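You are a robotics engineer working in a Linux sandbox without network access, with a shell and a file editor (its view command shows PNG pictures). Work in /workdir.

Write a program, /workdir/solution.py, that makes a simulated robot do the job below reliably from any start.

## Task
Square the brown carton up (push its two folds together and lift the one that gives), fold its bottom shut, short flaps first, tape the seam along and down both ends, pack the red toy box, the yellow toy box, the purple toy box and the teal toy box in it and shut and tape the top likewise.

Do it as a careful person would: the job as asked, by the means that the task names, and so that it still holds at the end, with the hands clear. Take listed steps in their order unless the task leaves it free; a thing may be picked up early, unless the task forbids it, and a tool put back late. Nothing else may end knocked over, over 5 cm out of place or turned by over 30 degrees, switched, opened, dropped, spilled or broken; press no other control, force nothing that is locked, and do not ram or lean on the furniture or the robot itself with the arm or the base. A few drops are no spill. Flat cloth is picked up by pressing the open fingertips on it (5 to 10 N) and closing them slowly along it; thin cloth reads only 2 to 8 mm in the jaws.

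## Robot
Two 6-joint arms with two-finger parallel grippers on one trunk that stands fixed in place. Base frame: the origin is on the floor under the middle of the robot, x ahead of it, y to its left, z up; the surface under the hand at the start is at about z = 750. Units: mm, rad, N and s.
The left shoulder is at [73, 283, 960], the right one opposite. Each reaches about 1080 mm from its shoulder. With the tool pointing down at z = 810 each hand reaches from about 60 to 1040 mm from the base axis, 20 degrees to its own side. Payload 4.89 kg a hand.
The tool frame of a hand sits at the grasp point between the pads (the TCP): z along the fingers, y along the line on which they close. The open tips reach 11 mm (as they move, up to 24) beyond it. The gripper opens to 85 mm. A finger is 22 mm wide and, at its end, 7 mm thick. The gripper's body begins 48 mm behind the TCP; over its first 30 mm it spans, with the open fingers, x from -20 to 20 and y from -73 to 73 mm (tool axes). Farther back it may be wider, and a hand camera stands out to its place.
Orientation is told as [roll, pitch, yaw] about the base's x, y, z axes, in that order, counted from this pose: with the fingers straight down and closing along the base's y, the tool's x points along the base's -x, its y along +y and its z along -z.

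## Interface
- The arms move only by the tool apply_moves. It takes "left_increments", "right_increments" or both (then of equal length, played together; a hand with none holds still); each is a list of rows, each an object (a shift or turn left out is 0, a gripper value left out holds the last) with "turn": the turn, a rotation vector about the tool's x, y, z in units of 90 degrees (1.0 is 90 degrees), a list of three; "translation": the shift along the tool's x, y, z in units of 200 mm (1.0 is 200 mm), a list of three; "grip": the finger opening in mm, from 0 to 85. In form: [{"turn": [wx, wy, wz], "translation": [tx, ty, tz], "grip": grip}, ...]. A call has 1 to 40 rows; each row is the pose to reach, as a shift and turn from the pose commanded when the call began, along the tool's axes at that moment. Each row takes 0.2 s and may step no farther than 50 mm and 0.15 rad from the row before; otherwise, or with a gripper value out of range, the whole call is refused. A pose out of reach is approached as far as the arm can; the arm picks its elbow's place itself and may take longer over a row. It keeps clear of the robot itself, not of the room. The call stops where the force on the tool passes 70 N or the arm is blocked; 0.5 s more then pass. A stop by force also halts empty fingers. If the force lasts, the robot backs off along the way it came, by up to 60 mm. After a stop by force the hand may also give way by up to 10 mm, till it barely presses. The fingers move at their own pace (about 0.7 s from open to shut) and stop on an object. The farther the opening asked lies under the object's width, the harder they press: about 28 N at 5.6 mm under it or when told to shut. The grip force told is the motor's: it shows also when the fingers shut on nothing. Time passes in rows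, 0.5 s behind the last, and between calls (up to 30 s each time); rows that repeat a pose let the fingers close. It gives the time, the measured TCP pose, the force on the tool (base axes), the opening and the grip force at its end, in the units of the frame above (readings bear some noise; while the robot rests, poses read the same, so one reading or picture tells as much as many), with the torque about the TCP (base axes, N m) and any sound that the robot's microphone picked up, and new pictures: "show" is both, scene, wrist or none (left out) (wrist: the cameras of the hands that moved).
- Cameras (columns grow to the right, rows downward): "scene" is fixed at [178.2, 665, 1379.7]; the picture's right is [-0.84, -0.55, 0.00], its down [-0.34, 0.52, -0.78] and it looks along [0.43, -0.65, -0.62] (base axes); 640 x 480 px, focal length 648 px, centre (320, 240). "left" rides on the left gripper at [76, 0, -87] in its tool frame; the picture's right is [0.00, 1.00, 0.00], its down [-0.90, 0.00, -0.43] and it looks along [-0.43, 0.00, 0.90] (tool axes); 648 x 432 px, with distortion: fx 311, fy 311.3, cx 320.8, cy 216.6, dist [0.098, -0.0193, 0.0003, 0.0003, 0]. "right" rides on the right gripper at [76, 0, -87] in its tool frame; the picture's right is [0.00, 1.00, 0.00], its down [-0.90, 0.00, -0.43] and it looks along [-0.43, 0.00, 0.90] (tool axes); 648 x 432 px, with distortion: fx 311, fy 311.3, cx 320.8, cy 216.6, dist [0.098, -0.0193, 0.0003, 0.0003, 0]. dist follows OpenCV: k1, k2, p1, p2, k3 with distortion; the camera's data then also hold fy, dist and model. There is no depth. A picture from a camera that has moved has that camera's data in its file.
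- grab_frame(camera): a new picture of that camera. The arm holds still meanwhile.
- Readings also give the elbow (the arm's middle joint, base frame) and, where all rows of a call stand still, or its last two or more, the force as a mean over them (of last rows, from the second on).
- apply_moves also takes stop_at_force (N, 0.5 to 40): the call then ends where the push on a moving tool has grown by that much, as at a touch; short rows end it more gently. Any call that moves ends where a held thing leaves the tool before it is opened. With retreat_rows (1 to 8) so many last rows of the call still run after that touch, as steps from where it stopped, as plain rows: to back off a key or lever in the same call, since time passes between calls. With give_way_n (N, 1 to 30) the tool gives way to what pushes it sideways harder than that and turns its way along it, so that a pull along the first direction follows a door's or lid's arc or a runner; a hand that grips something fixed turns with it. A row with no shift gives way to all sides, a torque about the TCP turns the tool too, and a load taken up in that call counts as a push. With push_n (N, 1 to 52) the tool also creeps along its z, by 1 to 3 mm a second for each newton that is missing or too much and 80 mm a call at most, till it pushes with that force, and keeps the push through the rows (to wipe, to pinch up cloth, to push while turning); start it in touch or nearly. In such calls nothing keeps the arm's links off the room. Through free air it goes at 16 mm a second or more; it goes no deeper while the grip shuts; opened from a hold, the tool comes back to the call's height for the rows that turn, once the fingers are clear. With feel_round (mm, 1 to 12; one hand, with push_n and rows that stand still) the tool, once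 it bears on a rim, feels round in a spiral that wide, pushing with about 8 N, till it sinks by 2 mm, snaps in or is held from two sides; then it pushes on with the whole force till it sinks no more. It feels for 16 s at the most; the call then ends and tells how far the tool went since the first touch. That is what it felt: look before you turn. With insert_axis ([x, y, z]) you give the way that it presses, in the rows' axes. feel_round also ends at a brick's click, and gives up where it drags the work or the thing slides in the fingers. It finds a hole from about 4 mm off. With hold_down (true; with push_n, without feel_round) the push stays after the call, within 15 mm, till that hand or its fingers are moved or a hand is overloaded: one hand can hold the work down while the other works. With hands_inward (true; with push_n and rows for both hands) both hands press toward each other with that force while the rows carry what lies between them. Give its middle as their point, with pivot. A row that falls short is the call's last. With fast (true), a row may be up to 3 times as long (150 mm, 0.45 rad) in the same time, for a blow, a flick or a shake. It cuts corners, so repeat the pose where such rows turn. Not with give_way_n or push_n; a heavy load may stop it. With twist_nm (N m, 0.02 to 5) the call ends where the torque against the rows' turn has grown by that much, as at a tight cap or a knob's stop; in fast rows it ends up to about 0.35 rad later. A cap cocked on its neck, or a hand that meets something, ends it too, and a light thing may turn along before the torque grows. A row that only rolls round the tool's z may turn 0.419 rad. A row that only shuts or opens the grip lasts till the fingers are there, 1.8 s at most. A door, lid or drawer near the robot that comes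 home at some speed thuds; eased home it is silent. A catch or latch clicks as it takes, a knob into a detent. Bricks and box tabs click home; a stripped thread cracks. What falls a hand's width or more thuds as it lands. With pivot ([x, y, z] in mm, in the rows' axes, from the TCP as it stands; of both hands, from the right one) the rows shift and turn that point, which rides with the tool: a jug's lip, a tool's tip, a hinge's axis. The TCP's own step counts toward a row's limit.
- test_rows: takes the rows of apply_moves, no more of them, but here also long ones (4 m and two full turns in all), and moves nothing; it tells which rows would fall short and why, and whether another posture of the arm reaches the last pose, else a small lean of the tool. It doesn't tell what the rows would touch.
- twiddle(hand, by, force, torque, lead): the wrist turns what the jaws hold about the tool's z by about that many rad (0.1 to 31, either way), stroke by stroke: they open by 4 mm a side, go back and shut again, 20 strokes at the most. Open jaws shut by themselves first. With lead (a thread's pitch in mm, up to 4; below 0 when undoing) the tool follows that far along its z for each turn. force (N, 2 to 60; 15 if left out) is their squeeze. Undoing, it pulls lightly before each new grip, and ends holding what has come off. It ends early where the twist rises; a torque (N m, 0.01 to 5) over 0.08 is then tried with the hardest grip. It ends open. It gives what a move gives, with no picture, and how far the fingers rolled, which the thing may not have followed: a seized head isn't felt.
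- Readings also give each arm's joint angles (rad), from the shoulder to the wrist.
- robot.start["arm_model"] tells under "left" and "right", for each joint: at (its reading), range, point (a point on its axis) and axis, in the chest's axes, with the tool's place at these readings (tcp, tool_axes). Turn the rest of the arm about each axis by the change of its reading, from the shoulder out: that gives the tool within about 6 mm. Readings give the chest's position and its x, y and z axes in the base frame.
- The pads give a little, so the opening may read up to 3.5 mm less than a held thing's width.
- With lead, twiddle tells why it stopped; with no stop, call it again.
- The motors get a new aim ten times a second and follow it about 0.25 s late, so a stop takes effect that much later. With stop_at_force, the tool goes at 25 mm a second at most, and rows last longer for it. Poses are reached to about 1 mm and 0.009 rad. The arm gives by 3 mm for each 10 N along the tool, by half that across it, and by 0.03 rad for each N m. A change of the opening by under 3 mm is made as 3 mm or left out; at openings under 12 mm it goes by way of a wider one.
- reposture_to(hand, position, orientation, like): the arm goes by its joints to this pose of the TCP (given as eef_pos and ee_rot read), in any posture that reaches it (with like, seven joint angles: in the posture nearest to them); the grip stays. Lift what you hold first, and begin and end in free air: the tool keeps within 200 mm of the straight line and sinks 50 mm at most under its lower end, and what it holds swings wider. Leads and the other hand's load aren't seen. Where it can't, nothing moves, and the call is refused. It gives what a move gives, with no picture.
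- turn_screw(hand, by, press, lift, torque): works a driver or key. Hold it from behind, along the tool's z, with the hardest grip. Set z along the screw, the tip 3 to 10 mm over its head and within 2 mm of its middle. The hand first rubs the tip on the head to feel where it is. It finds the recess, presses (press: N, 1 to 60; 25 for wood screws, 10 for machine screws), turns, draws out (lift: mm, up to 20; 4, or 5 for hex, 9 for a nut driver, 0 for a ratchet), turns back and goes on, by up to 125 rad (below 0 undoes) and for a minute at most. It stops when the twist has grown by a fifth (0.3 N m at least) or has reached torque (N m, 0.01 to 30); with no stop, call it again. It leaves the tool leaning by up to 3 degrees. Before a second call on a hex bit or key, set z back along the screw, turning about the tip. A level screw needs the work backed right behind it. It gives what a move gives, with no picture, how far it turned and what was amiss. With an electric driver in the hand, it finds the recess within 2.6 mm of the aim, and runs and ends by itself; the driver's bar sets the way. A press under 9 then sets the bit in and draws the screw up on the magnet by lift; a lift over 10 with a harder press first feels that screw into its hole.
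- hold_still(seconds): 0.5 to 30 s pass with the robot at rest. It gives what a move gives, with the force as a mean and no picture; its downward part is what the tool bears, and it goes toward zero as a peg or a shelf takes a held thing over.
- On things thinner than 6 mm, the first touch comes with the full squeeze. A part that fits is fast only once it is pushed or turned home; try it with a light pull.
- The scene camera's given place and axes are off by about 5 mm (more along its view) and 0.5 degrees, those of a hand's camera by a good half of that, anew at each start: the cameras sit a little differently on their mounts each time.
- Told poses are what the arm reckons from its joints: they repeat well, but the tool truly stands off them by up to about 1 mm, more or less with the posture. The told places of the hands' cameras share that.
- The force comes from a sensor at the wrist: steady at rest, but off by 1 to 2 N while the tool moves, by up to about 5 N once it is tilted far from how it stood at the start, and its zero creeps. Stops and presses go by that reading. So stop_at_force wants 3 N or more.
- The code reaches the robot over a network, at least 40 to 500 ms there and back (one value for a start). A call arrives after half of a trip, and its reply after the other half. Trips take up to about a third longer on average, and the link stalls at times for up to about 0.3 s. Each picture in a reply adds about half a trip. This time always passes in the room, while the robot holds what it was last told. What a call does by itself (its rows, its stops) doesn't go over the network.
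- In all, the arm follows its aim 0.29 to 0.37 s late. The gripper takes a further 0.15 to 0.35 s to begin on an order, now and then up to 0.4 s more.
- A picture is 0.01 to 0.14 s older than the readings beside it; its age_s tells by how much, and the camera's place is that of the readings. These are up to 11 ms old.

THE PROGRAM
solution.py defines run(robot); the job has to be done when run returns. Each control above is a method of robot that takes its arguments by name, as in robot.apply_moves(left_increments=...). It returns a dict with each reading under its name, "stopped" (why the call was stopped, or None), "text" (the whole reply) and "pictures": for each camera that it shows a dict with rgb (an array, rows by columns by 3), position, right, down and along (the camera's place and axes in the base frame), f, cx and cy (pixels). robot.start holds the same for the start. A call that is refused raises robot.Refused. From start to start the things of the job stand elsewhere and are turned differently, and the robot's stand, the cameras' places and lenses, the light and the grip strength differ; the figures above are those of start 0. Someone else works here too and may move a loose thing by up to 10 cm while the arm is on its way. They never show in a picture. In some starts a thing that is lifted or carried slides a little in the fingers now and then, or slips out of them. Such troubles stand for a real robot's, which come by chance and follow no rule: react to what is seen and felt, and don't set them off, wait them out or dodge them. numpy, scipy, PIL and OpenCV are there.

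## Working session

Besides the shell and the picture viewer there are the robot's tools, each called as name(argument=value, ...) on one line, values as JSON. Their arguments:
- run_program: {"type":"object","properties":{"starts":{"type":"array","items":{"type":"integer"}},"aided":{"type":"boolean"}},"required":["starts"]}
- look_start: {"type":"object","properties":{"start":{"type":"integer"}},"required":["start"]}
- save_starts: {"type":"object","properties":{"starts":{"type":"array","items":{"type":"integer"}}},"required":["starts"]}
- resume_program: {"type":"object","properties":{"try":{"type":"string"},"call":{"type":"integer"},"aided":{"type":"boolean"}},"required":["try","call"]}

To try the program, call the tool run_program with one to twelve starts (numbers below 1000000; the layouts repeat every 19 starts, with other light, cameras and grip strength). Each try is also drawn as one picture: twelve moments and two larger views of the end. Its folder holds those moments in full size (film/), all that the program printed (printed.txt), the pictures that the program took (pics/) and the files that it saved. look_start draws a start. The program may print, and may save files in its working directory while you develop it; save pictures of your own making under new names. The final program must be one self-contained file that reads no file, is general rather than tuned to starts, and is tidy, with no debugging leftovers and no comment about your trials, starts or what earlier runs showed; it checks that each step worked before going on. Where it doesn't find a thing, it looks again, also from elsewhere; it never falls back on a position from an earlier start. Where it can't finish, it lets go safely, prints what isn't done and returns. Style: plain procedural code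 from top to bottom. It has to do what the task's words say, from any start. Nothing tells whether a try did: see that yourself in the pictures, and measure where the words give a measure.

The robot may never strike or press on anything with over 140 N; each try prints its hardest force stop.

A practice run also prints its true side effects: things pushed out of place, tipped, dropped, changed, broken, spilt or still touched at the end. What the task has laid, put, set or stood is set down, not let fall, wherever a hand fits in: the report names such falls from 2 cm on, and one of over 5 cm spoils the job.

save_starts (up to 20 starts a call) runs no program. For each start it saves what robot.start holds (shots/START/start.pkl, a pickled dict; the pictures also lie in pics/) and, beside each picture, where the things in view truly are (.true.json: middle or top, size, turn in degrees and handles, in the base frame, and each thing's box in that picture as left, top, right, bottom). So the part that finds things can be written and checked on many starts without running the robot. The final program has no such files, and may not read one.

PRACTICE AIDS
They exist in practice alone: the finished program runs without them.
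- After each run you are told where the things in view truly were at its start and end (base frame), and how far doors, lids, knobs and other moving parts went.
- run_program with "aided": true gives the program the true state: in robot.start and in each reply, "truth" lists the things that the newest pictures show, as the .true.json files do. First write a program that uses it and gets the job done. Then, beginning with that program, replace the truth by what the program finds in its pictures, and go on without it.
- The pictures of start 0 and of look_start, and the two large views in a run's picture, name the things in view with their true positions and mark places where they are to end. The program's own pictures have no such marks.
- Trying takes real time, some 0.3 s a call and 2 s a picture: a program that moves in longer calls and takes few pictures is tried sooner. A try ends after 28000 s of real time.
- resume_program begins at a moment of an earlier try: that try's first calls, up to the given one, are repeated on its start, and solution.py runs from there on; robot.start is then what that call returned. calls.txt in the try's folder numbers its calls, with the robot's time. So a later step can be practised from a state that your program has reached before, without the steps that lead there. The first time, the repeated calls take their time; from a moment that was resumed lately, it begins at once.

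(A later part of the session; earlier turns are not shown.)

```bash
cd /workdir/src; cat a_geo.py
```

```text
"""Square up a flat carton, tape its bottom, pack four toy boxes and tape its top.

Lengths are in mm and angles in degrees. Poses are 4 x 4 matrices in the base frame.
The carton's frame sits in the middle of its walls: x along the seam, from the left
end to the right one, y away from the robot, z up.
"""
import itertools
import re
from functools import partial

import cv2
import numpy as np
from scipy.optimize import minimize
from scipy.spatial import ConvexHull
from scipy.spatial.distance import cdist
from scipy.spatial.transform import Rotation

HANDS = ("left", "right")
X, Y, Z = np.eye(3)
TABLE = 750.0
TOOL_DOWN = np.diag([-1.0, 1.0, -1.0])
TOYS = ("red", "yellow", "purple", "teal")
NAMES = {"flat": "flat carton", "gun": "tape gun", "leaflet": "leaflet", **{toy: toy + " toy box" for toy in TOYS}}

state = {}


class Trouble(Exception):
    """A step did not work."""


# ---------------------------------------------------------------- geometry

def vec(*parts):
    return np.array(parts, float)


def unit(v):
    return np.asarray(v, float) / np.linalg.norm(v)


def cos(angle):
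    return np.cos(np.radians(angle))


def sin(angle):
    return np.sin(np.radians(angle))


def heading(angle):
    return vec(cos(angle), sin(angle), 0)


def bearing(v):
    return np.degrees(np.arctan2(v[1], v[0]))


def rot(axis, angle):
    return Rotation.from_rotvec(unit(axis) * np.radians(angle)).as_matrix()


def pose(point=(0, 0, 0), axes=np.eye(3)):
    result = np.eye(4)
    result[:3, :3] = axes
    result[:3, 3] = point
    return result


def placed(x, y, z, yaw):
    return pose((x, y, z), rot(Z, yaw))


def axes_from(z, x):
    """Axes with the given z, and with x as near to the given one as can be."""
    z = unit(z)
    x = unit(x - z * (x @ z))
    return np.column_stack([x, np.cross(z, x), z])


def shifted(start, shift):
    return pose(start[:3, 3] + shift, start[:3, :3])


def carried(frame, points):
    return np.asarray(points, float) @ frame[:3, :3].T + frame[:3, 3]


def apart(a, b):
    """Distance and angle between two poses."""
    angle = Rotation.from_matrix(a[:3, :3].T @ b[:3, :3]).magnitude()
    return np.linalg.norm(b[:3, 3] - a[:3, 3]), np.degrees(angle)


def between(a, b, part):
    turn = Rotation.from_matrix(a[:3, :3].T @ b[:3, :3]).as_rotvec()
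    axes = a[:3, :3] @ Rotation.from_rotvec(part * turn).as_matrix()
    return pose(a[:3, 3] + part * (b[:3, 3] - a[:3, 3]), axes)


def leaning(toward, tilt, camera):
    """Axes of a tool that points down, its wrist tilted toward one side."""
    return axes_from(-Z * cos(tilt) - toward * sin(tilt), camera)


def tip_reach(opening):
    return np.sqrt(57.0 ** 2 - (opening / 2 - 6) ** 2) - 32.8


def touching(point, normal, axes, opening=0, finger=0):
    """Tool pose in which a fingertip meets a surface; finger -1 or 1 names one of the open pair."""
    half = vec(11, 3.5 if finger else 7, 0)
    middle = vec(0, finger * (opening / 2 + 3.5), tip_reach(opening))
    return pose(point - axes @ (middle - half * np.clip(4 * normal @ axes, -1, 1)), axes)


# ---------------------------------------------------------------- moving

def measured(hand):
    reply = state["reply"]
    return pose(reply[hand + "_eef_pos"], Rotation.from_euler("xyz", reply[hand + "_ee_rot"]).as_matrix() @ TOOL_DOWN)


def force(hand):
    reply = state["reply"]
    return np.array(reply.get(hand + "_mean force") or reply[hand + "_contact_force"], float)


def opening(hand):
    return state["reply"][hand + "_grip_width"]


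def rows_through(ways, step, turn):
    """Cuts the hands' lists of poses into short rows that keep in step with each other."""
    legs = max(len(way) for way in ways.values())
    ways = {hand: [state[hand]] + way + way[-1:] * (legs - len(way)) for hand, way in ways.items()}
    rows = []
    for leg in range(legs):
        spans = [apart(way[leg], way[leg + 1]) for way in ways.values()]
        count = max(1, int(np.ceil(max(max(d / step, a / turn) for d, a in spans) - 1e-6)))
        for i in range(1, count + 1):
            rows.append({hand: between(way[leg], way[leg + 1], i / count) for hand, way in ways.items()})
    return rows


def increment(hand, target, grip):
    change = np.linalg.inv(state[hand]) @ target
    row = {"translation": (change[:3, 3] / 200).tolist(),
           "turn": (Rotation.from_matrix(change[:3, :3]).as_rotvec() / (np.pi / 2)).tolist()}
    return row if grip is None else dict(row, grip=float(grip))


def move(left=None, right=None, grips=(None, None), step=40.0, turn=7.5, rest=0, gently=False, **options):
    """Leads the hands through poses, one or a list for each; gently: they are not to meet anything hard."""
    tag = state["tag"] = options.pop("tag", "")  #D
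    if gently:
        options["stop_at_force"] = 28
    grips = dict(zip(HANDS, grips))
    ways = {}
    for hand, way in zip(HANDS, (left, right)):
        if way is not None or grips[hand] is not None:
            ways[hand] = way if isinstance(way, list) else [state[hand] if way is None else way]
    rows = rows_through(ways, step, turn)
    rows += rows[-1:] * rest
    state["views"] = None
    stops = 0
    while rows:
        count = min(len(rows), 40, int(160 / turn))
        calls = {hand + "_increments": [increment(hand, row[hand], grips[hand]) for row in rows[:count]] for hand in ways}
        reply = state["reply"] = state["robot"].apply_moves(**calls, **options)
        state["heard"] += reply["text"].partition("heard: ")[2].split("\n")[0] + " "
        state.update(rows[count - 1])
        stopped = reply["stopped"] or reply["text"].partition("out of reach")[2]
        if stopped:
            count = min(count, int((re.findall(r"row (\d+)", stopped) or [count])[0]))
            state.update({hand: measured(hand) for hand in (HANDS if "measured one" in stopped else ways)})
        report(tag, ways, count == len(rows))  #D
        check_hold()
        stops += bool(stopped)
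        short_by, hand = max((apart(state[hand], rows[count - 1][hand])[0], hand) for hand in ways)
        if "left the tool" in stopped and stops < 9:
            count -= 1
        elif reply["stopped"]:
            raise Trouble("an arm met something")
        elif short_by > 15 or stops > 4:
            state["barred"][hand].append(rows[count - 1][hand])
            raise Trouble("the %s arm does not reach its way" % hand)
        rows = rows[count:]
        if rows:
            rows = rows_through({hand: [rows[0][hand]] for hand in ways}, step, turn) + rows[1:]


def take_hold(name, width, grasp):
    """Notes what the fingers have shut on; grasp: the tool in the thing's frame."""
    hand = hand_for(name)
    if abs(opening(hand) - width) > 5:
        move_hand(hand, None, grip=width + 25, rest=3, tag="missed")
        raise Trouble("the fingers missed the %s" % NAMES[name])
    state["held"] = {"hand": hand, "name": name, "width": width, "grasp": grasp, "from": state["places"].pop(name)}


def check_hold():
    held = state["held"]
    if held and opening(held["hand"]) < held["width"] - 5:
        state["held"], state["fallen"][held["name"]] = None, state[held["hand"]]
        raise Trouble("the %s slipped out of the fingers" % NAMES[held["name"]])


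def move_hand(hand, way, grip=None, **options):
    move(**{hand: way}, grips=[grip if other == hand else None for other in HANDS], **options)


def hand_for(name):
    return "right" if name == "gun" else "left"


def hand_at(out):
    return "right" if out[0] > 0 else "left"


def move_at(box, out, way, **options):
    """Leads the hand at one end of the carton through poses in the carton's frame."""
    move_hand(hand_at(out), [box @ p for p in way], **options)


def move_both(frame, pairs, **options):
    """Leads both hands through pairs of poses that are given in a thing's frame."""
    move([frame @ pair[0] for pair in pairs], [frame @ pair[1] for pair in pairs], **options)


def feel(hand, start, way, push, reach):
    """Steps along a way, from where the hand is free, till it pushes with this force; tells how far from the start that was."""
    for depth in (0, -8, -16, -24):
        move_hand(hand, shifted(start, depth * way), step=15, rest=3, tag="free")
        if -force(hand) @ way < 7:
            break
    state["free force"], felt = force(hand), 0.0
    while felt < push - 0.6:
        depth += np.clip((push - felt) * 0.3, 0.6, 3) if way[2] else np.clip((push - felt) * 1.2, 1, 5)
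        if depth > reach:
            raise Trouble("the %s hand did not meet what it felt for" % hand)
        move_hand(hand, shifted(start, depth * way), rest=2, tag=None)
        felt = (state["free force"] - force(hand)) @ way
    log("      felt %.1f at %.1f" % (felt, depth))  #D
    return depth


def raised(hand, target, height, upright=False):
    """A pose over the target, drawn toward the shoulder where the arm does not reach so far."""
    axes = axes_from(-Z, target[:3, 0]) if upright else target[:3, :3]
    result = pose(target[:3, 3] + Z * max(0, height - target[2, 3]), axes)
    while np.linalg.norm(arm_plane(hand, result)[3]) > 800:
        result = shifted(result, -8 * heading(bearing(result[:3, 3] - shoulder(hand))))
    return result


def across(hand, start, end, count, bow):
    """Poses on the way to `end` on which the last joint turns evenly; bow: they swing round the shoulder."""
    first, last = twist(hand, start), twist(hand, end)
    spokes = [(bearing(v), np.linalg.norm(v[:2])) for v in (start[:3, 3] - shoulder(hand), end[:3, 3] - shoulder(hand))]
    way = []
    for part in np.arange(1, count) / count:
        step = between(start, twisted(hand, end, first), part)
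        if bow:
            angle, radius = vec(1 - part, part) @ spokes
            step[:2, 3] = (shoulder(hand) + radius * heading(angle))[:2]
        way.append(twisted(hand, step, first + part * (last - first)))
    return way + [end]


def resting(hand):
    return pose((320, 580 if hand == "left" else -580, 1120), TOOL_DOWN)


def room_with(poses, things):
    """The room with the hands in these poses, or where they are, and with what they hold."""
    left, right = [poses.get(hand, state[hand]) for hand in HANDS]
    return room_at(left, right, things, gun_held_at(right))


def way_room(ways):
    """The least room that the arms have on these ways."""
    things = obstacles()
    return min(room_with(row, things) for row in rows_through(ways, 50, 12))


def route_to(hand, target, height, upright, detour, bow):
    """A way up, across and down; detour: it leads by the hand's place of rest."""
    if sum(apart(state[hand], target)) < 30:
        return [target]
    start, end = [raised(hand, p, height, upright) for p in (state[hand], target)]
    if detour:
        return [start] + across(hand, start, resting(hand), 2, bow) + across(hand, resting(hand), end, 2, bow) + [target]
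    return [start] + across(hand, start, end, 4, bow) + [target]


def travel(left=None, right=None, height=1070, **options):
    """Takes the hands to these poses by the plainest route that leaves room."""
    targets = {hand: target for hand, target in zip(HANDS, (left, right)) if target is not None}
    enough = min(8, way_room({hand: [state[hand]] for hand in HANDS}) - 2, room_with(targets, obstacles()) - 2)
    routes = []
    for more, upright, detours, bow in itertools.product((0, 70), (False, True), ((), ("left",), ("right",), HANDS), (False, True)):
        if set(detours) <= set(targets):
            route = {hand: route_to(hand, target, height + more, upright, hand in detours, bow) for hand, target in targets.items()}
            routes.append((way_room(route), route))
            if routes[-1][0] >= enough:
                break
    log("      route %d room %.0f of %.0f %s" % (len(routes), max(r[0] for r in routes), enough, options.get("tag"))) if len(routes) > 2 or routes[-1][0] < 8 else 0  #D
    move(**max(routes, key=lambda option: round(option[0]))[1], **options)
```

```bash
cd /workdir/src; cat c_arm.py e_plan.py
```

```text
# ---------------------------------------------------------------- room for the arms

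def balls(start, end, radius, count):
    return np.c_[np.linspace(start, end, count), np.full(count, radius)]


def moved_balls(frame, spheres):
    return np.c_[carried(frame, spheres[:, :3]), spheres[:, 3]]


def gap(a, b):
    return (cdist(a[:, :3], b[:, :3]) - a[:, 3:] - b[:, 3]).min()


def gap_to_block(spheres, frame, half):
    beyond = np.abs((spheres[:, :3] - frame[:3, 3]) @ frame[:3, :3]) - half
    return (np.linalg.norm(np.maximum(beyond, 0), axis=1) + np.minimum(beyond.max(1), 0) - spheres[:, 3]).min()


HAND_BALLS = np.array([(0, side * y, z, r) for y, z, r in ((20, 0, 16), (40, -25, 20), (52, -65, 22), (20, -62, 24)) for side in (-1, 1)]
                      + [(0, 0, -112, 40), (0, 0, -145, 41), (-42, 0, -100, 25), (82, 0, -101, 27), (54, 0, -117, 22)], float)
GUN_BALLS = np.vstack([balls((139, -50, -16), (139, -50, 16), 14, 3), balls((-140, -17, 0), (-40, -17, 0), 20, 5),
                       [np.r_[vec(31, 10, 0) + 26 * heading(a), 33] for a in range(0, 360, 60)], [(100, -25, 0, 26)]])


def shoulder(hand):
    return vec(60, 420 if hand == "left" else -420, 960)


def arm_plane(hand, tool):
    """An arm's wrist, its way toward the other arm, its link before the wrist and its span from the shoulder to that link."""
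    side, wrist = -1 if hand == "left" else 1, carried(tool, -242 * Z)
    offset = wrist - shoulder(hand)
    swing = bearing(offset) - side * np.degrees(np.arcsin(min(1, 134 / np.linalg.norm(offset[:2]))))
    ahead, inward = heading(swing), heading(swing + 90 * side)
    link = unit(np.cross(inward, tool[:3, 2])) * -side
    return wrist, inward, link, ahead * ((offset - 100 * link) @ ahead) + Z * (offset - 100 * link)[2]


def twist(hand, tool):
    """The angle of the arm's last joint."""
    return bearing(-arm_plane(hand, tool)[2] @ tool[:3, :3])


def twisted(hand, tool, angle):
    return tool @ pose(axes=rot(Z, twist(hand, tool) - angle))


def arm_at(hand, tool, load=None):
    """The arm as a heap of balls, and the room (in mm, or the like) that it has to its limits and to the robot."""
    base = shoulder(hand)
    wrist, inward, link, reach = arm_plane(hand, tool)
    knuckle, span = wrist - 100 * link, np.linalg.norm(reach)
    bend = np.degrees(np.arccos(np.clip((span ** 2 - 425 ** 2 - 392 ** 2) / (2 * 425 * 392), -1, 1)))
    lift = np.degrees(np.arctan2(392 * sin(bend), 425 + 392 * cos(bend))) * np.sign(base[1])
    elbow = base + 425 * rot(inward, lift) @ unit(reach)
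    upper = np.vstack([balls(base + 138 * inward, elbow + 138 * inward, 56, 9), balls(base - 140 * Z, base, 65, 3)])
    upper[0, 3] = 100
    fore = np.vstack([balls(elbow + 120 * inward, elbow, 58, 3), balls(elbow, knuckle - 127 * inward, 43, 9),
                      balls(knuckle - 142 * inward, knuckle, 52, 4)])
    end = np.vstack([balls(knuckle, wrist, 48, 3), balls(wrist, wrist + 105 * tool[:3, 2], 42, 3), moved_balls(tool, HAND_BALLS)]
                    + ([] if load is None else [load]))
    free = np.vstack([fore, end])
    mast = min((np.hypot(free[:, 0] + 20, free[:, 1]) - free[:, 3] - 75).min(), gap_to_block(free, pose(TABLE * Z), (170, 600, 68)))
    sideways = np.degrees(np.arcsin(min(1, abs(tool[:3, 2] @ inward))))
    limits = [(158 - bend) * 6, 815 - span, np.linalg.norm((wrist - base)[:2]) - 150,
              (80 - sideways) * 5, (170 - abs(bearing(-link @ tool[:3, :3]))) * 4]
    barred = [sum(apart(tool, failed)) - 50 for failed in state["barred"][hand]]
    state["why"] = dict(zip("own mast elbow far axis side roll barred".split(), [gap(end, upper), mast, *limits, min(barred + [99])]))  #D
    return np.vstack([upper, free]), min(gap(end, upper), mast, *limits, *barred)


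def room_at(left, right, things, gun=None):
    """The least room that the arms have in these poses; things: (frame, half size) of what stands about."""
    a, room_a = arm_at("left", left)
    why = {"L" + k: v for k, v in state["why"].items()}  #D
    b, room_b = arm_at("right", right, None if gun is None else moved_balls(gun, GUN_BALLS))
    why.update({"R" + k: v for k, v in state["why"].items()}, arms=gap(a, b))  #D
    both = np.vstack([a[12:], b[12:]])
    why.update({"thing%d" % i: gap_to_block(both, *t) + 10 for i, t in enumerate(things)}); state["why"] = min(why, key=why.get)  #D
    return min([room_a, room_b, gap(a, b)] + [gap_to_block(both, *thing) + 10 for thing in things])


# ---------------------------------------------------------------- choosing places

LYING, STANDING, UPRIGHT = TABLE + 78, TABLE + 126, TABLE + 53
BLOCKS = {"leaflet": [(pose(LEAFLET_MIDDLE, axes_from(LEAFLET_SLOPE, X)), vec(210, 4, 152))],
          "gun": [(pose(45 * X), vec(110, 62, 29)), (pose((-93, -17, 0)), vec(62, 12, 18))],
          **{toy: [(pose(), vec(26, 48, 20))] for toy in TOYS}}


def at_height(frame, height):
    return shifted(frame, Z * (height - frame[2, 3]))


def facing(box):
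    """The same carton with its x axis toward the robot's right."""
    return box @ pose(axes=rot(Z, 180 if box[1, 0] > 0 else 0))


def obstacles(without=None, box=None):
    """The table and the things on it, as (frame, half size); the carton only if its frame is given."""
    things = [(frame @ part, half) for name, frame in state["places"].items() if name != without for part, half in BLOCKS.get(name, [])]
    if box is not None:
        things.append((box, vec(113, 128, 78) if box[2, 3] == LYING else vec(113, 78, 128)))
    return [(pose((600, 0, TABLE - 50)), vec(330, 900, 50))] + things


def known_table():
    """The sides of the area between the things, where the table is sure to be."""
    corners = [carried(frame, block(-half, half)) for frame, half in obstacles()[1:]]
    return ConvexHull(np.vstack(corners + [carried(state["places"]["flat"], FLAT_SHAPE[0])])[:, :2]).equations


def ground_room(box, depth, length=113):
    """The room on the table round a carton of this half depth and half length."""
    corners = block((-length, -depth, 0), (length, depth, 0))[::2]
    rim = np.vstack([np.linspace(a, b, 10) for a, b in itertools.combinations(corners, 2)])
    rim = np.c_[carried(at_height(box, TABLE + 15), rim), np.zeros(len(rim))]
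    return min(gap_to_block(rim, *thing) + 10 for thing in obstacles()[1:])


def table_room(box):
    """The room that is left till the carton's walls stand out over the known table."""
    feet = carried(box, block((-113, -78, 0), (113, 78, 0)))[:, :2]
    return 30 - 2 * (feet @ state["table"][:, :2].T + state["table"][:, 2]).max()


def squaring_room(flat):
    """The room for the flat carton, for the fingertips beside its folds and for the tube that it becomes."""
    flat = facing(flat)
    fold, tube = flat @ pose(-185 * X), at_height(flat @ pose((SLIDE - 75) * X), LYING)
    yield min(ground_room(flat, 126, 185), ground_room(flat, 9, 215) - 21)
    yield min(ground_room(tube, 126), table_room(tube))
    for left, right in ((backstop(0), fold_pusher(0)), (backstop(0, 90), fold_pusher(90)), (backstop(0, 30), corner_fork(30, 14, 70)),
                        (backstop(SLIDE, 104), corner_fork(90, SLIDE + 30, 90))):
        yield room_at(fold @ left, fold @ right, obstacles()[1:])
    yield best_roll(tube, tube, 0)[0]


def best_roll(start, end, quarter):
    """The hands' first roll that leaves most room for a turn of the carton, as (room, roll)."""
    def room(roll):
        pairs = [[box @ p for p in pair] for box, angle in ((start, roll), (end, roll + quarter)) for pair in (clamp(angle, 135), beside(angle))]
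        return least((room_at(*pair, things) for pair in pairs), -20)

    things = obstacles()
    rolls = (-35, -45, -25, -55) if quarter else (15, 0, 30, -15, 45, -30)
    return max(((room(roll), roll) for roll in rolls), key=lambda option: option[0])


def rolled(box):
    """The carton's frame after a quarter roll."""
    if box[2, 3] != LYING:
        return at_height(box, LYING)
    return at_height(box, UPRIGHT if STANDING in state["taped"] else STANDING)


def rolling_room(box):
    """The room for the flaps to swing past the things and the shoulders, and for the hands."""
    box = facing(box)
    yield ground_room(box, 130)
    yield gap_to_block(np.array([(*shoulder(hand), 205) for hand in HANDS]), box, vec(113, 150, 150))
    yield best_roll(box, rolled(box), 90)[0]
    if box[2, 3] == STANDING:
        yield best_roll(rolled(box), rolled(rolled(box)), 90)[0]


def gun_room(box):
    """The room to take the gun up and to put it back in its place."""
    yield ground_room(box, 80)
    for gun in (state["places"]["gun"], state.get("gun's place")):
        if gun is not None:
            arm = arm_at("right", gun @ gun_grasp(gun_tilt(gun)), moved_balls(gun, GUN_BALLS))[0]
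            yield gap_to_block(arm, *obstacles(box=box)[-1]) + 10


def closing_room(box):
    yield ground_room(box, 80)
    for ahead in (True, False):
        yield best_hold(box, ahead)[0]
    box = facing(box)
    out = near_end(box)
    for pair in ((on_short_flap(out, 0, 16), on_short_flap(-out, 0, 16)), (on_both_short_flaps(out, 90), on_long_flap(-out, 1, 0)),
                 (on_long_flap(out, -1, 0, 40), on_long_flap(-out, 1, 87))):
        left, right = pair if out[0] < 0 else pair[::-1]
        yield room_at(box @ left, box @ right, obstacles())
    yield from gun_room(box)


def packing_room(box):
    yield ground_room(box, 80)
    for end, height in itertools.product((-1, 1), (0, 240)):
        yield room_at(box @ in_carton(33, height, end), resting("right"), obstacles()[1:])
    for colour in set(TOYS) & set(state["places"]):
        yield best_grasp(colour, box)[0] + 10


def least(rooms, floor):
    """The least of these rooms, 45 at the most; the rest are not worked out once one is under the floor."""
    result = 45
    for room in rooms:
        result = min(result, room)
        if result <= floor:
            break
    return result


def carrying_room(box, place):
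    box, place = facing(box), facing(place)
    if box[2, 3] == TABLE:
        yield ground_room(between(box, place, 0.5), 126, 185) + 10
        yield min(room_at(*[frame @ p for p in on_flat(50)], obstacles()) for frame in (box, place))
    else:
        yield ground_room(between(box, place, 0.5), 130 if box[2, 3] == LYING else 80) + 20
        yield best_roll(box, place, 0)[0] + 10


def best_place(rooms, yaws, enough=22):
    """Where the carton is to stand for the next step: where it is, unless another place leaves much more room."""
    box = state["box"]
    here = [box, box @ pose(axes=rot(Z, 180))]
    most, best = max(((least(rooms(place), -99), place) for place in here), key=lambda option: option[0])
    log("      here %.0f" % most)  #D
    if most >= enough:
        return best
    most += 5
    shifts = sorted(itertools.product(range(-180, 181, 20), repeat=2), key=lambda shift: np.hypot(*shift))
    for (dx, dy), yaw in itertools.product(shifts, yaws):
        place = placed(state["centre"][0] + dx, state["centre"][1] + dy, box[2, 3], yaw)
        room = least(itertools.chain([table_room(place)], rooms(place), carrying_room(box, place)), most)
        if room > most:
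            most, best = room + 1, place
    log("      best %.0f" % most, best[:3, 3], "%.0f" % bearing(best[:3, 0]))  #D
    return best
```

```bash
cd /workdir/src; cat d_act.py
```

```text
# ---------------------------------------------------------------- squaring up

SLIDE = 140.0


def top_fold(angle):
    """Where the right fold is, seen from the left one, when the short walls stand at this angle."""
    return vec(220 + 150 * cos(angle), 0, 2 + 150 * sin(angle))


def backstop(shift, angle=0):
    tilt = max(0, angle - 68)
    axes = leaning(-X, tilt, -X)
    return pose(vec(shift - 1, 0, 2 + 22 * sin(tilt)) - axes @ vec(-11, 0, 24), axes)


def fold_pusher(angle, squeeze=0, lift=0):
    fold = top_fold(angle)
    slope = np.degrees(np.arctan2(fold[2], fold[0])) + lift
    point = vec(-1, 0, 3) + (np.linalg.norm(fold) + 2 - squeeze) * vec(cos(slope), 0, sin(slope))
    axes = leaning(-X, slope, X)
    return pose(point - axes @ vec(-11, 0, 19), axes)


def corner_fork(angle, shift, rise=0):
    """The half open fingers set astride the upper right corner."""
    axes = leaning(X, min(25, (180 - angle) * 0.3), -Y)
    back = 45 * cos(25) + 45 * sin(25) * np.tan(np.radians(np.clip(90 - angle, 0, 25)))
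    point = top_fold(angle) + vec(shift - back, 0, 1 + rise)
    return pose(point - axes @ vec(0, -np.sign(axes[0, 1]) * 22.5, tip_reach(45)), axes)


def on_flat(height):
    """Both hands with their shut fingertips over the flat carton's walls."""
    return [touching(vec(side * 110, 0, height), Z, leaning(-Y, 15, -Y)) for side in (-1, 1)]


def drag_flat(start, end):
    """Slides the flat carton over the table under the fingertips."""
    travel(*[start @ p for p in on_flat(50)], grips=(0, 0), tag="over flat"); audit()  #D
    pair = [shifted(p, -feel(hand, start @ p, -Z, 10, 22) * Z) for hand, p in zip(HANDS, on_flat(17))]
    move(*[[between(start, end, part) @ p for part in np.linspace(0, 1, 8)] for p in pair], step=10, turn=3, rest=2, tag="drag")
    move_both(end, [on_flat(60)], step=15, tag="up")


def pop_open(fold):
    """Pushes the two folds together, lifts the right one and creases the tube; fold: the left fold's frame."""
    left, right = shifted(backstop(0), -7 * X), shifted(fold_pusher(0), 7 * X)
    travel(fold @ shifted(left, 50 * Z), fold @ shifted(right, 50 * Z), grips=(0, 0), tag="over folds"); audit()  #D
    move_both(fold, [(left, right)], step=8, gently=True, tag="down")
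    move_both(fold, [(backstop(0), fold_pusher(0, 6))], step=4, tag="in")
    lifts = [fold_pusher(2, 8, 4), fold_pusher(2, 20, 8.5), fold_pusher(2, 22, 10), fold_pusher(45)]
    move(right=[fold @ p for p in lifts], step=4, tag="pop")
    angles = (52, 60, 68, 75, 82, 90, 80, 68, 55, 42, 28)
    move_both(fold, [(backstop(0, a), fold_pusher(a)) for a in angles], step=14, tag="crease")
    move_both(fold, [(shifted(backstop(0), shift * vec(-1, 0, 1)), shifted(fold_pusher(28), shift))
                     for shift in (8 * X, vec(8, 0, 70))], tag="off")


def bend_square(fold, start):
    """Bends the tube over to the left from this angle, so far that it springs back to square."""
    stop = shifted(backstop(0, start), -7 * X)
    travel(fold @ shifted(stop, 70 * Z), fold @ corner_fork(start, 14, 70), grips=(0, 45), tag="fork over"); audit()  #D
    move_both(fold, [(stop, corner_fork(start, 14)), (backstop(0, start), corner_fork(start, 0))], step=10, gently=True, tag="fork")
    pairs = []
    for angle in np.linspace(start, 104, 11)[1:]:
        shift = min(SLIDE, 160 * (cos(start) - cos(angle)))
        pairs.append((backstop(shift, angle), corner_fork(angle, shift, np.interp(angle, (75, 90), (1, -1)))))
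    move_both(fold, pairs, step=8, tag="to 104")
    away = shifted(pairs[-1][0], vec(-40, 0, 45))
    move(left=[fold @ away, fold @ shifted(away, vec(-130, 0, 160))], step=25, tag="left away")
    move(right=[fold @ corner_fork(a, shift, -1) for a in (110, 116, 122, 127, 131, 133)], step=8, rest=2, tag="over")
    back = [corner_fork(a, shift, 4 + (133 - a) / 4) for a in (133, 122, 111, 100, 90)]
    move(right=[fold @ p for p in back + [corner_fork(90, shift + 30, 90)]], step=10, tag="back")


# ---------------------------------------------------------------- turning the carton

def clamp(roll, half):
    """Both hands with a fingertip on the middle of each end wall, rolled about the seam's direction."""
    turn = pose(axes=rot(X, -roll))
    return [turn @ touching(side * half * X, side * X, leaning(side * X, 47, -Y)) for side in (-1, 1)]


def beside(roll):
    return [shifted(p, 50 * Z) for p in clamp(roll, 148)]


def turn_carton(start, end, first_roll, last_roll):
    """Carries the carton between the fingertips; a quarter roll brings its near side to the top."""
    travel(*[start @ p for p in beside(first_roll)], grips=(0, 0), tag="beside"); audit()  #D
    move_both(start, [clamp(first_roll, 135), clamp(first_roll, 119)], step=12, gently=True, tag="near")
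    move_both(start, [clamp(first_roll, 109)], step=4, rest=2, tag="squeeze")
    ways = [[], []]
    for part in np.linspace(0, 1, 10):
        frame = between(start, end, part)
        angle = part * (last_roll - first_roll)
        if last_roll != first_roll:
            frame[2, 3] = TABLE + (start[2, 3] - TABLE) * cos(angle) + (end[2, 3] - TABLE) * sin(angle)
        for way, p in zip(ways, clamp(first_roll + angle, 109)):
            way.append(shifted(frame, 10 * Z) @ p)
    move(*ways, step=15, turn=5, tag="turn")
    move_both(shifted(end, -1 * Z), [clamp(last_roll, 109)], step=4, rest=2, tag="set down")
    move_both(end, [clamp(last_roll, 118)], step=5, tag="loose")
    move_both(end, [clamp(last_roll, 135), beside(last_roll)], step=25, tag="free")


# ---------------------------------------------------------------- folding the flaps

def flap_axes(out, angle):
    """The way from hinge to edge and the outer normal of the flap on the side `out`, folded by angle."""
    return Z * cos(angle) - out * sin(angle), out * cos(angle) + Z * sin(angle)


def on_short_flap(out, angle, clear=0):
    along, normal = flap_axes(out, angle)
    return touching(hinge(out) + 15 * Y + 44 * along + (1.5 + clear) * normal, normal, leaning(out, 25, -Y))


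def on_both_short_flaps(out, angle, clear=0):
    """An open hand: one finger folds the flap on the side `out`, the other comes down on the opposite one."""
    along, normal = flap_axes(out, angle)
    return touching(hinge(out) - 36 * Y + 65.5 * along + (1.5 + clear) * normal, normal, leaning(X, 0, -Y), 85, -out[0])


def on_long_flap(out, side, angle, above=0):
    """Shut fingers that come from the end `out`, on the edge of the far flap (side 1) or the near one (-1).

    Bearing down there, they keep the light carton from sliding.
    """
    along, normal = flap_axes(side * Y, angle)
    point = hinge(side * Y) + 45 * out + 75 * along + 1.5 * normal + above * Z
    return touching(point, flap_axes(side * Y, 65)[1], rot(X, -25 * side) @ leaning(out, 22, -Y))


def near_end(box):
    """The end whose hand has the longer way to the far flap, and so takes the near one."""
    return X if box[0, 0] > 0 else -X


def fold_long_flap(box, out, side, first_angle, last_angle):
    """Finds a flap's edge by touch and folds the flap in."""
    above = 9 - feel(hand_at(out), box @ on_long_flap(out, side, first_angle, 9), -Z, 6, 19)
    way = [on_long_flap(out, side, a, np.interp(a, (20, 60), (above, 0))) for a in np.linspace(first_angle, last_angle, 14)]
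    move_at(box, out, way, step=7, rest=2, gently=True, tag="fold")


def let_go_of_flap(box, out, side):
    way = [on_long_flap(out, side, a) for a in (70, 55, 40)] + [on_long_flap(out, side, 30, 70)]
    move_at(box, out, way, step=12, tag="let go")


def fold_flaps(box):
    """Folds both short flaps in, then both long ones, which keep the short ones down."""
    travel(*[box @ shifted(on_short_flap(out, 0, 16), 60 * Z) for out in (-X, X)], grips=(0, 0), tag="over short"); audit()  #D
    steps = [(0, 16)] + [(angle, 0) for angle in np.linspace(0, 90, 10)]
    move_both(box, [[on_short_flap(out, *step) for out in (-X, X)] for step in steps], step=10, rest=2, gently=True, tag="short")
    out = near_end(box)
    move_at(box, out, [on_short_flap(out, a) for a in (70, 50, 35)] + [shifted(on_short_flap(out, 35), 70 * Z)], step=15, tag="up")
    move_at(box, out, [shifted(on_both_short_flaps(out, 45, 10), 45 * Z)], grip=85, step=20, rest=4, tag="open")
    way = [on_both_short_flaps(out, 45, 10)] + [on_both_short_flaps(out, a) for a in (45, 60, 70, 80, 92)]
    move_at(box, out, way, step=10, rest=2, gently=True, tag="both")
    move_at(box, -out, [shifted(on_short_flap(-out, 90), 115 * Z - 50 * out), on_long_flap(-out, 1, 0, 40)], step=20, tag="to far")
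    fold_long_flap(box, -out, 1, 0, 60)
    move_at(box, out, [shifted(on_both_short_flaps(out, 90), 115 * Z + 20 * out)], step=15, tag="up")
    move_at(box, out, [on_long_flap(out, -1, 0, 40)], grip=0, step=15, tag="to near")
    move_at(box, -out, [on_long_flap(-out, 1, a) for a in (70, 80, 87)], step=7, rest=2, gently=True, tag="far")
    let_go_of_flap(box, -out, 1)
    fold_long_flap(box, out, -1, 0, 87)
    let_go_of_flap(box, out, -1)


def fold_last_flap(box, side, angle):
    """Folds one long flap in while the other keeps the short ones down."""
    out = -side * near_end(box)
    travel(**{hand_at(out): box @ on_long_flap(out, side, angle, 40), hand_at(-out): resting(hand_at(-out))}, grips=(0, 0), tag="to flap")
    fold_long_flap(box, out, side, angle, 87)
    let_go_of_flap(box, out, side)


# ---------------------------------------------------------------- taping

ROLLER, NOSE, HANDLE = vec(139, -50, 0), vec(151, 0, -26), vec(-50, -17, -14)
PINCH = vec(-8, 0, 21)
LID = 53.0


def gun_grasp(tilt, spot=HANDLE):
    """The tool in the gun's frame, leaning back. The gun's weight turns it in the jaws to a tilt of 42."""
    axes = leaning(-X, tilt, -X)
    return pose(spot - axes @ PINCH, axes)


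def hand_room(name, tool):
    """The room for a hand at a thing on the table, among the other things."""
    poses = {hand: tool if hand == hand_for(name) else resting(hand) for hand in HANDS}
    return room_at(**poses, things=obstacles(without=name)[1:])


def gun_tilt(place):
    """How far the hand can lean back over the gun, which may lie close to the shoulder."""
    return max(range(35, -15, -7), key=lambda tilt: min(0, hand_room("gun", place @ gun_grasp(tilt))))


def lifting_way(place, spot=HANDLE):
    """The hand's way up from the gun's place: the nose stays on the table while the gun turns in the jaws."""
    tilt = gun_tilt(place)
    way = [place @ pose(NOSE, rot(Y, angle)) @ pose(-NOSE) @ gun_grasp(tilt + angle, spot) for angle in np.linspace(0, 42 - tilt, 6)]
    return way + [shifted(way[-1], 45 * Z)]


def gun_at(along, height, angle):
    """The gun with its roller at this place of the seam; angle: of the handle over the way it goes."""
    forward = -vec(cos(angle), 0, sin(angle))
    axes = np.column_stack([forward, np.cross(Y, forward), Y])
    return pose(vec(along, 0, LID + height) - axes @ ROLLER, axes)


def on_lid(along, across, height, side):
    """The open left hand on the long flaps, its wrist leaning toward this bearing."""
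    return touching(vec(along, across, LID + height), Z, leaning(heading(side), 32, heading(side)), 85)


def best_hold(box, ahead):
    """The left hand's place on the lid, ahead of the gun or behind it, that leaves most room: (room, pose)."""
    if ahead:
        holds = [on_lid(68, 0, 0, side) for side in (210, 330)]
        checks = [((-160, 65, 88), vec(0, -200, 70)), ((-150, -62, 88), 65 * Z), ((-150, -62, 88), 0 * Z), ((-105, 22, 88), 15 * Z)]
    else:
        holds = [on_lid(along, -20, 0, side) for along, side in ((0, 210), (-40, 250), (-40, 290))]
        checks = [((0, 12, 65), vec(0, -150, 30)), ((100, 12, 42), 25 * Z), ((136, -12, 22), 0 * Z),
                  ((120, -64, 22), 0 * Z), ((120, -64, 50), 0 * Z), ((150, -64, 55), 0 * Z), ((150, 50, 55), 0 * Z)]
    things = obstacles(without="gun")
    rooms = [min(room_at(box @ shifted(hold, shift), gun_pose(box, *place), things, box @ gun_at(*place))
                 for place, shift in checks) for hold in holds]
    return max(rooms), holds[np.argmax(rooms)]


def holds_gun():
    return state["held"] is not None and state["held"]["name"] == "gun"


def gun_hold():
    return state["held"]["grasp"] if holds_gun() else gun_grasp(42)


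def gun_pose(box, *place):
    return box @ gun_at(*place) @ gun_hold()


def gun_held_at(tool):
    return tool @ np.linalg.inv(gun_hold()) if holds_gun() else None


def grip_handle(tool, grasp):
    travel(right=shifted(tool, 90 * Z), grips=(None, 55), tag="over gun")
    check_in_place("gun")
    move(right=tool, step=15, gently=True, tag="down")
    move(grips=(None, 0), rest=5, tag="shut")
    take_hold("gun", 21, grasp)


def take_gun():
    """Takes the gun by its handle and lifts it; tells the hand's tilt. The jaws turn the gun a little where the wrist cannot."""
    seen = find_lying("gun")
    places = [seen @ pose(HANDLE, rot(Z, angle)) @ pose(-HANDLE) for angle in (0, 10, -10, 20, -20)]
    place = max(places, key=lambda option: min(0, hand_room("gun", lifting_way(option)[0])))
    way = lifting_way(place)
    grip_handle(way[0], gun_grasp(42))
    state["held"]["from"] = state.setdefault("gun's place", seen)
    move(right=way[1:], step=8, tag="lift"); true_grasp()  #D
    return gun_tilt(place)


def turn_in_jaws(tilt):
    """Leans the right hand back from this tilt while the left keeps the gun level; its weight alone may not turn it."""
    gun = placed(480, 30, 1210, 90)
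    finger = gun @ touching(vec(48, 10, 29), Z, leaning(X, 25, Y))
    travel(shifted(finger, 50 * Z), gun @ gun_grasp(tilt), height=1210, grips=(0, None), step=30, turn=6, tag="to level")
    move(left=finger, step=10, gently=True, tag="on gun")
    move(right=[gun @ gun_grasp(angle) for angle in np.linspace(tilt, 42, 6)], turn=4, rest=2, gently=True, tag="lean"); true_grasp()  #D
    move(left=shifted(finger, vec(0, 80, 50)), step=20, tag="off gun")


def put_back():
    """Sets what is held down where it was taken from."""
    held = state["held"]
    hand, place = held["hand"], held["from"]
    way = held.get("way") or (lifting_way(place, carried(held["grasp"], PINCH)) if holds_gun() else [place @ held["grasp"]])
    near = shifted(way[0], 18 * Z)
    way = [p for p in way[::-1] if p[2, 3] > near[2, 3]] or [shifted(near, 40 * Z)]
    travel(**{HANDS[hand == "left"]: resting(HANDS[hand == "left"])}, tag="other away")
    travel(**{hand: way[0]}, height=1130, step=25, turn=6, tag="over place"); true_grasp()  #D
    move_hand(hand, way, step=8, gently=True, tag="lower")
    feel(hand, near, -Z, 7, 36)
    state["held"], state["places"][held["name"]] = None, place
    move_hand(hand, None, grip=held["width"] + 25, rest=4, tag="open")
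    move_hand(hand, shifted(state[hand], 120 * Z), step=20, tag="up")


def roll(box, places, inward, push, depth):
    """Rolls the tape on through these places, keeping up the push; tells how deep the gun is led for that."""
    inward = box[:3, :3] @ inward
    for place in places:
        move(right=shifted(gun_pose(box, *place), depth * inward), step=8, turn=4, rest=2, tag=None)
        felt = (state["free force"] - force("right")) @ inward
        log("     ", np.round(place).tolist(), "d %.1f F" % depth, (force("right") - state["free force"]) @ box[:3, :3], "w%.1f" % opening("right"))  #D
        if felt < 1:
            raise Trouble("the roller lost touch with the carton")
        depth += np.clip((push - felt) * (0.5 if inward[2] < -0.5 else 1.0), -4, 4)
    return depth


def tape_seam(box):
    """Lays one strip: up the first end, along the seam and down the other end, and cuts it."""
    ahead, behind = best_hold(box, True)[1], best_hold(box, False)[1]
    travel(box @ shifted(ahead, vec(0, -200, 70)), tag="left waits")
    move(right=[gun_pose(box, -160, 65, 88), gun_pose(box, -150, -62, 88)], step=25, turn=6, tag="beside"); true_grasp(); audit()  #D
    move(left=box @ shifted(ahead, 65 * Z), step=25, tag="left over")
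    move(left=box @ shifted(ahead, -11 * Z), step=8, rest=2, gently=True, tag="straddle")
    state["heard"] = ""
    depth = feel("right", gun_pose(box, -137, -64, 88), box[:3, 0], 4.5, 36) - 14
    first = roll(box, [(-123, height, 88) for height in (-52, -38, -24, -10)], X, 5.3, depth) - 123
    if "rip" not in state["heard"]:
        raise Trouble("the tape did not catch")
    move(right=[gun_pose(box, first, 4, 88), gun_pose(box, first - 5, 26, 88)], step=8, tag="corner")
    slid = feel("right", gun_pose(box, -100, 26, 88), -Z, 10, 28) - 12
    state["held"]["grasp"] = shifted(gun_hold(), slid * X)
    away = vec(0, -150, 30)
    move(left=[box @ shifted(*p) for p in ((ahead, 18 * Z), (ahead, away), (behind, away))], step=15, tag="left off")
    depth = roll(box, [(along, 14, 65 - 0.23 * along) for along in range(-80, 1, 20)], -Z, 8.5, 0)
    depth = roll(box, [(along, 14, 65 - 0.23 * along) for along in range(20, 101, 20)], -Z, 7, depth)
    move(left=box @ shifted(behind, 25 * Z), step=20, tag="left on")
    move(left=box @ shifted(behind, -11 * Z), step=8, rest=2, gently=True, tag="straddle")
    move(right=[gun_pose(box, 112, 14 - depth, 42), gun_pose(box, 136, 16 - depth, 22)], step=6, turn=4, tag="corner")
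    depth = feel("right", gun_pose(box, 136, -12, 22), -box[:3, 0], 5.5, 32) - 13
    depth = roll(box, [(123, height, 22) for height in (-24, -35, -46, -56)], -X, 5.5, depth)
    state["heard"] = ""
    for angle in (28, 34, 39, 43, 46, 49, 52, 55):
        depth = roll(box, [(123, -56, angle)], -X, 4.5, depth)
        if "snap" in state["heard"]:
            break
    move(right=[gun_pose(box, 150, -56, angle), gun_pose(box, 150, 50, 55)], step=15, tag="off"); true_grasp()  #D
    move(left=[box @ shifted(behind, 25 * Z), box @ shifted(behind, vec(0, -150, 70))], step=15, tag="clear")


# ---------------------------------------------------------------- packing

def toy_grasp(side):
    """The tool in a toy box's frame: off its middle, so that the camera finds room in the carton."""
    return pose(vec(0, side * 20, 10), leaning(X, 0, side * Y))


def in_carton(along, height, end):
    """The tool in the carton, with the toy box toward one end and this high over the floor."""
    return pose(vec(end * along, 0, height - 17), leaning(X, 0, -end * X))


def best_grasp(colour, box):
    """The side from which the left hand has most room to take a toy box, as (room, side)."""
    things = obstacles(without=colour, box=box)[1:]
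    return max((room_at(state["places"][colour] @ toy_grasp(side), resting("right"), things), side) for side in (-1, 1))


def take_toy(colour, box):
    """Takes a toy box, which is narrower if it lies on its side, and lifts it."""
    toy = find_lying(colour)
    side = best_grasp(colour, box)[1]
    grasp = toy @ toy_grasp(side)
    travel(shifted(grasp, 70 * Z), grips=(72, None), tag="over toy")
    check_in_place(colour)
    move(grasp, step=12, gently=True, tag="down")
    move(grips=(45, None), rest=5, tag="shut")
    if opening("left") < 48:
        move(grips=(32, None), rest=5, tag="shut")
    take_hold(colour, 51 if opening("left") > 45 else 39, toy_grasp(side))
    move(shifted(grasp, 30 * Z), step=10, tag="lift")


def stow_toy(box, count):
    """Brings a toy box in from the side, keeping to its half of the carton, and sets it on what lies there."""
    end = (-1, 1)[count % 2]
    floor = 52 if set(TOYS) & set(state["fallen"]) else 40 * (count // 2)
    over = box @ in_carton(28, 240, end)
    sides = sorted((shifted(over, side * 135 * box[:3, 1]) for side in (-1, 1)), key=lambda side: apart(state["left"], side)[0])
    travel(max(sides, key=lambda side: min(20, room_with({"left": side}, obstacles()))), height=1030, tag="to carton")
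    move(over, step=25, tag="over carton"); audit()  #D
    move([box @ in_carton(28, 140, end), box @ in_carton(33, 110, end), box @ in_carton(33, floor + 20, end)], step=8, gently=True, tag="in")
    feel("left", state["left"], -Z, 9, floor + 32)
    width, state["held"] = state["held"]["width"], None
    move(grips=(width + 11, None), rest=4, tag="open")
    move([box @ in_carton(33, 195, end)], step=15, tag="out")


# ---------------------------------------------------------------- righting what has fallen

def tip_over(name):
    """Takes a thing that stands on its edge by its top, and lays it over onto a broad side."""
    hand, place = hand_for(name), at_height(state["places"][name], TABLE) @ pose(31 * X * (name == "gun"))
    ways = []
    for side, camera in itertools.product((1, -1), (-X, X)):
        tool = pose(82 * Z, leaning(X, 0, camera))
        arc = [pose((0, 23 * side, 5), rot(X, -side * angle)) @ pose(-23 * side * Y) @ tool for angle in range(0, 56, 11)]
        ways.append([place @ p for p in [shifted(tool, 80 * Z), tool] + arc + [arc[-1] @ pose(-70 * Z)]])
    things = obstacles(without=name, box=state["box"])
    way = max(ways, key=lambda option: min([15] + [room_with({hand: p}, things) for p in option]))
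    travel(**{hand: way[0]}, grips=(85, 85), tag="to tip")
    move_hand(hand, way[1], step=12, gently=True, tag="down")
    move_hand(hand, None, grip=32, rest=5, tag="shut")
    move_hand(hand, way[2:-1], step=10, gently=True, tag="tip")
    move_hand(hand, None, grip=75, rest=4, tag="open")
    move_hand(hand, [way[-1], shifted(way[-1], 80 * Z)], step=12, tag="off")


def handle_end(point, tilt, camera):
    """The tool whose pads pinch the gun's handle at a point near its end, where the gun can swing between the jaws."""
    axes = leaning(-X, tilt, camera)
    return pose(point - 10 * axes[:, 2], axes)


def laying_way(place, camera):
    """The hand's way, from the last pose to the first, that swings the hanging gun over and drags it down onto its back."""
    points = [vec(190 - 310 * cos(angle), -17, 285 * sin(angle)) for angle in np.linspace(0, 90, 10)]
    return [place @ handle_end(point, 35, camera) for point in points] + [place @ handle_end(points[-1], -35, camera)]


def turn_gun_over():
    """Lifts the gun by the end of its handle and lays it down the other way up, near its place."""
    def room(tools):
        return least((room_at(resting("left"), tool, things) for tool in tools), -30)

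    things, options = obstacles(without="gun", box=state["box"])[1:], []
    places = [state["gun's place"] @ placed(0, y, 0, yaw) for y in (0, 60, -60) for yaw in (0, 180, 30, -30, 150, 210, 60, -60, 120, 240)]
    for camera in (-X, X):
        tools = [state["places"]["gun"] @ handle_end(vec(-120, 17, -8), tilt, camera) for tilt in (0, -20, 20, -35, 35)]
        tool = max(tools, key=lambda option: min(20, room([option, shifted(option, 320 * Z)])))
        for place in places:
            ground = min(gap_to_block(moved_balls(place, GUN_BALLS), *thing) for thing in things)
            options.append((min(20, ground, room([tool] + laying_way(place, -camera)[::2])), tool, place, camera))
    _, tool, place, camera = max(options, key=lambda option: option[0])
    log("      flip %.0f" % _, place[:3, 3], bearing(place[:3, 0]), camera, tool[:3, 2])  #D
    grip_handle(tool, pose((-130, -17, 0), axes_from(X, Z * -camera[0])))
    state["held"].update({"from": place, "way": laying_way(place, -camera)})
    move(right=shifted(tool, 320 * Z), step=15, tag="hang")
    put_back()


def find_lying(name):
    """Finds a thing and, if it has fallen so that it cannot be used, sets it right."""
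    for _ in range(4):
        place = locate(name)
        if place[2, 3] == ON_EDGE:
            tip_over(name)
        elif place[2, 3] == FACE_DOWN:
            turn_gun_over()
        else:
            return place
    raise Trouble("the %s could not be set right" % NAMES[name])
```

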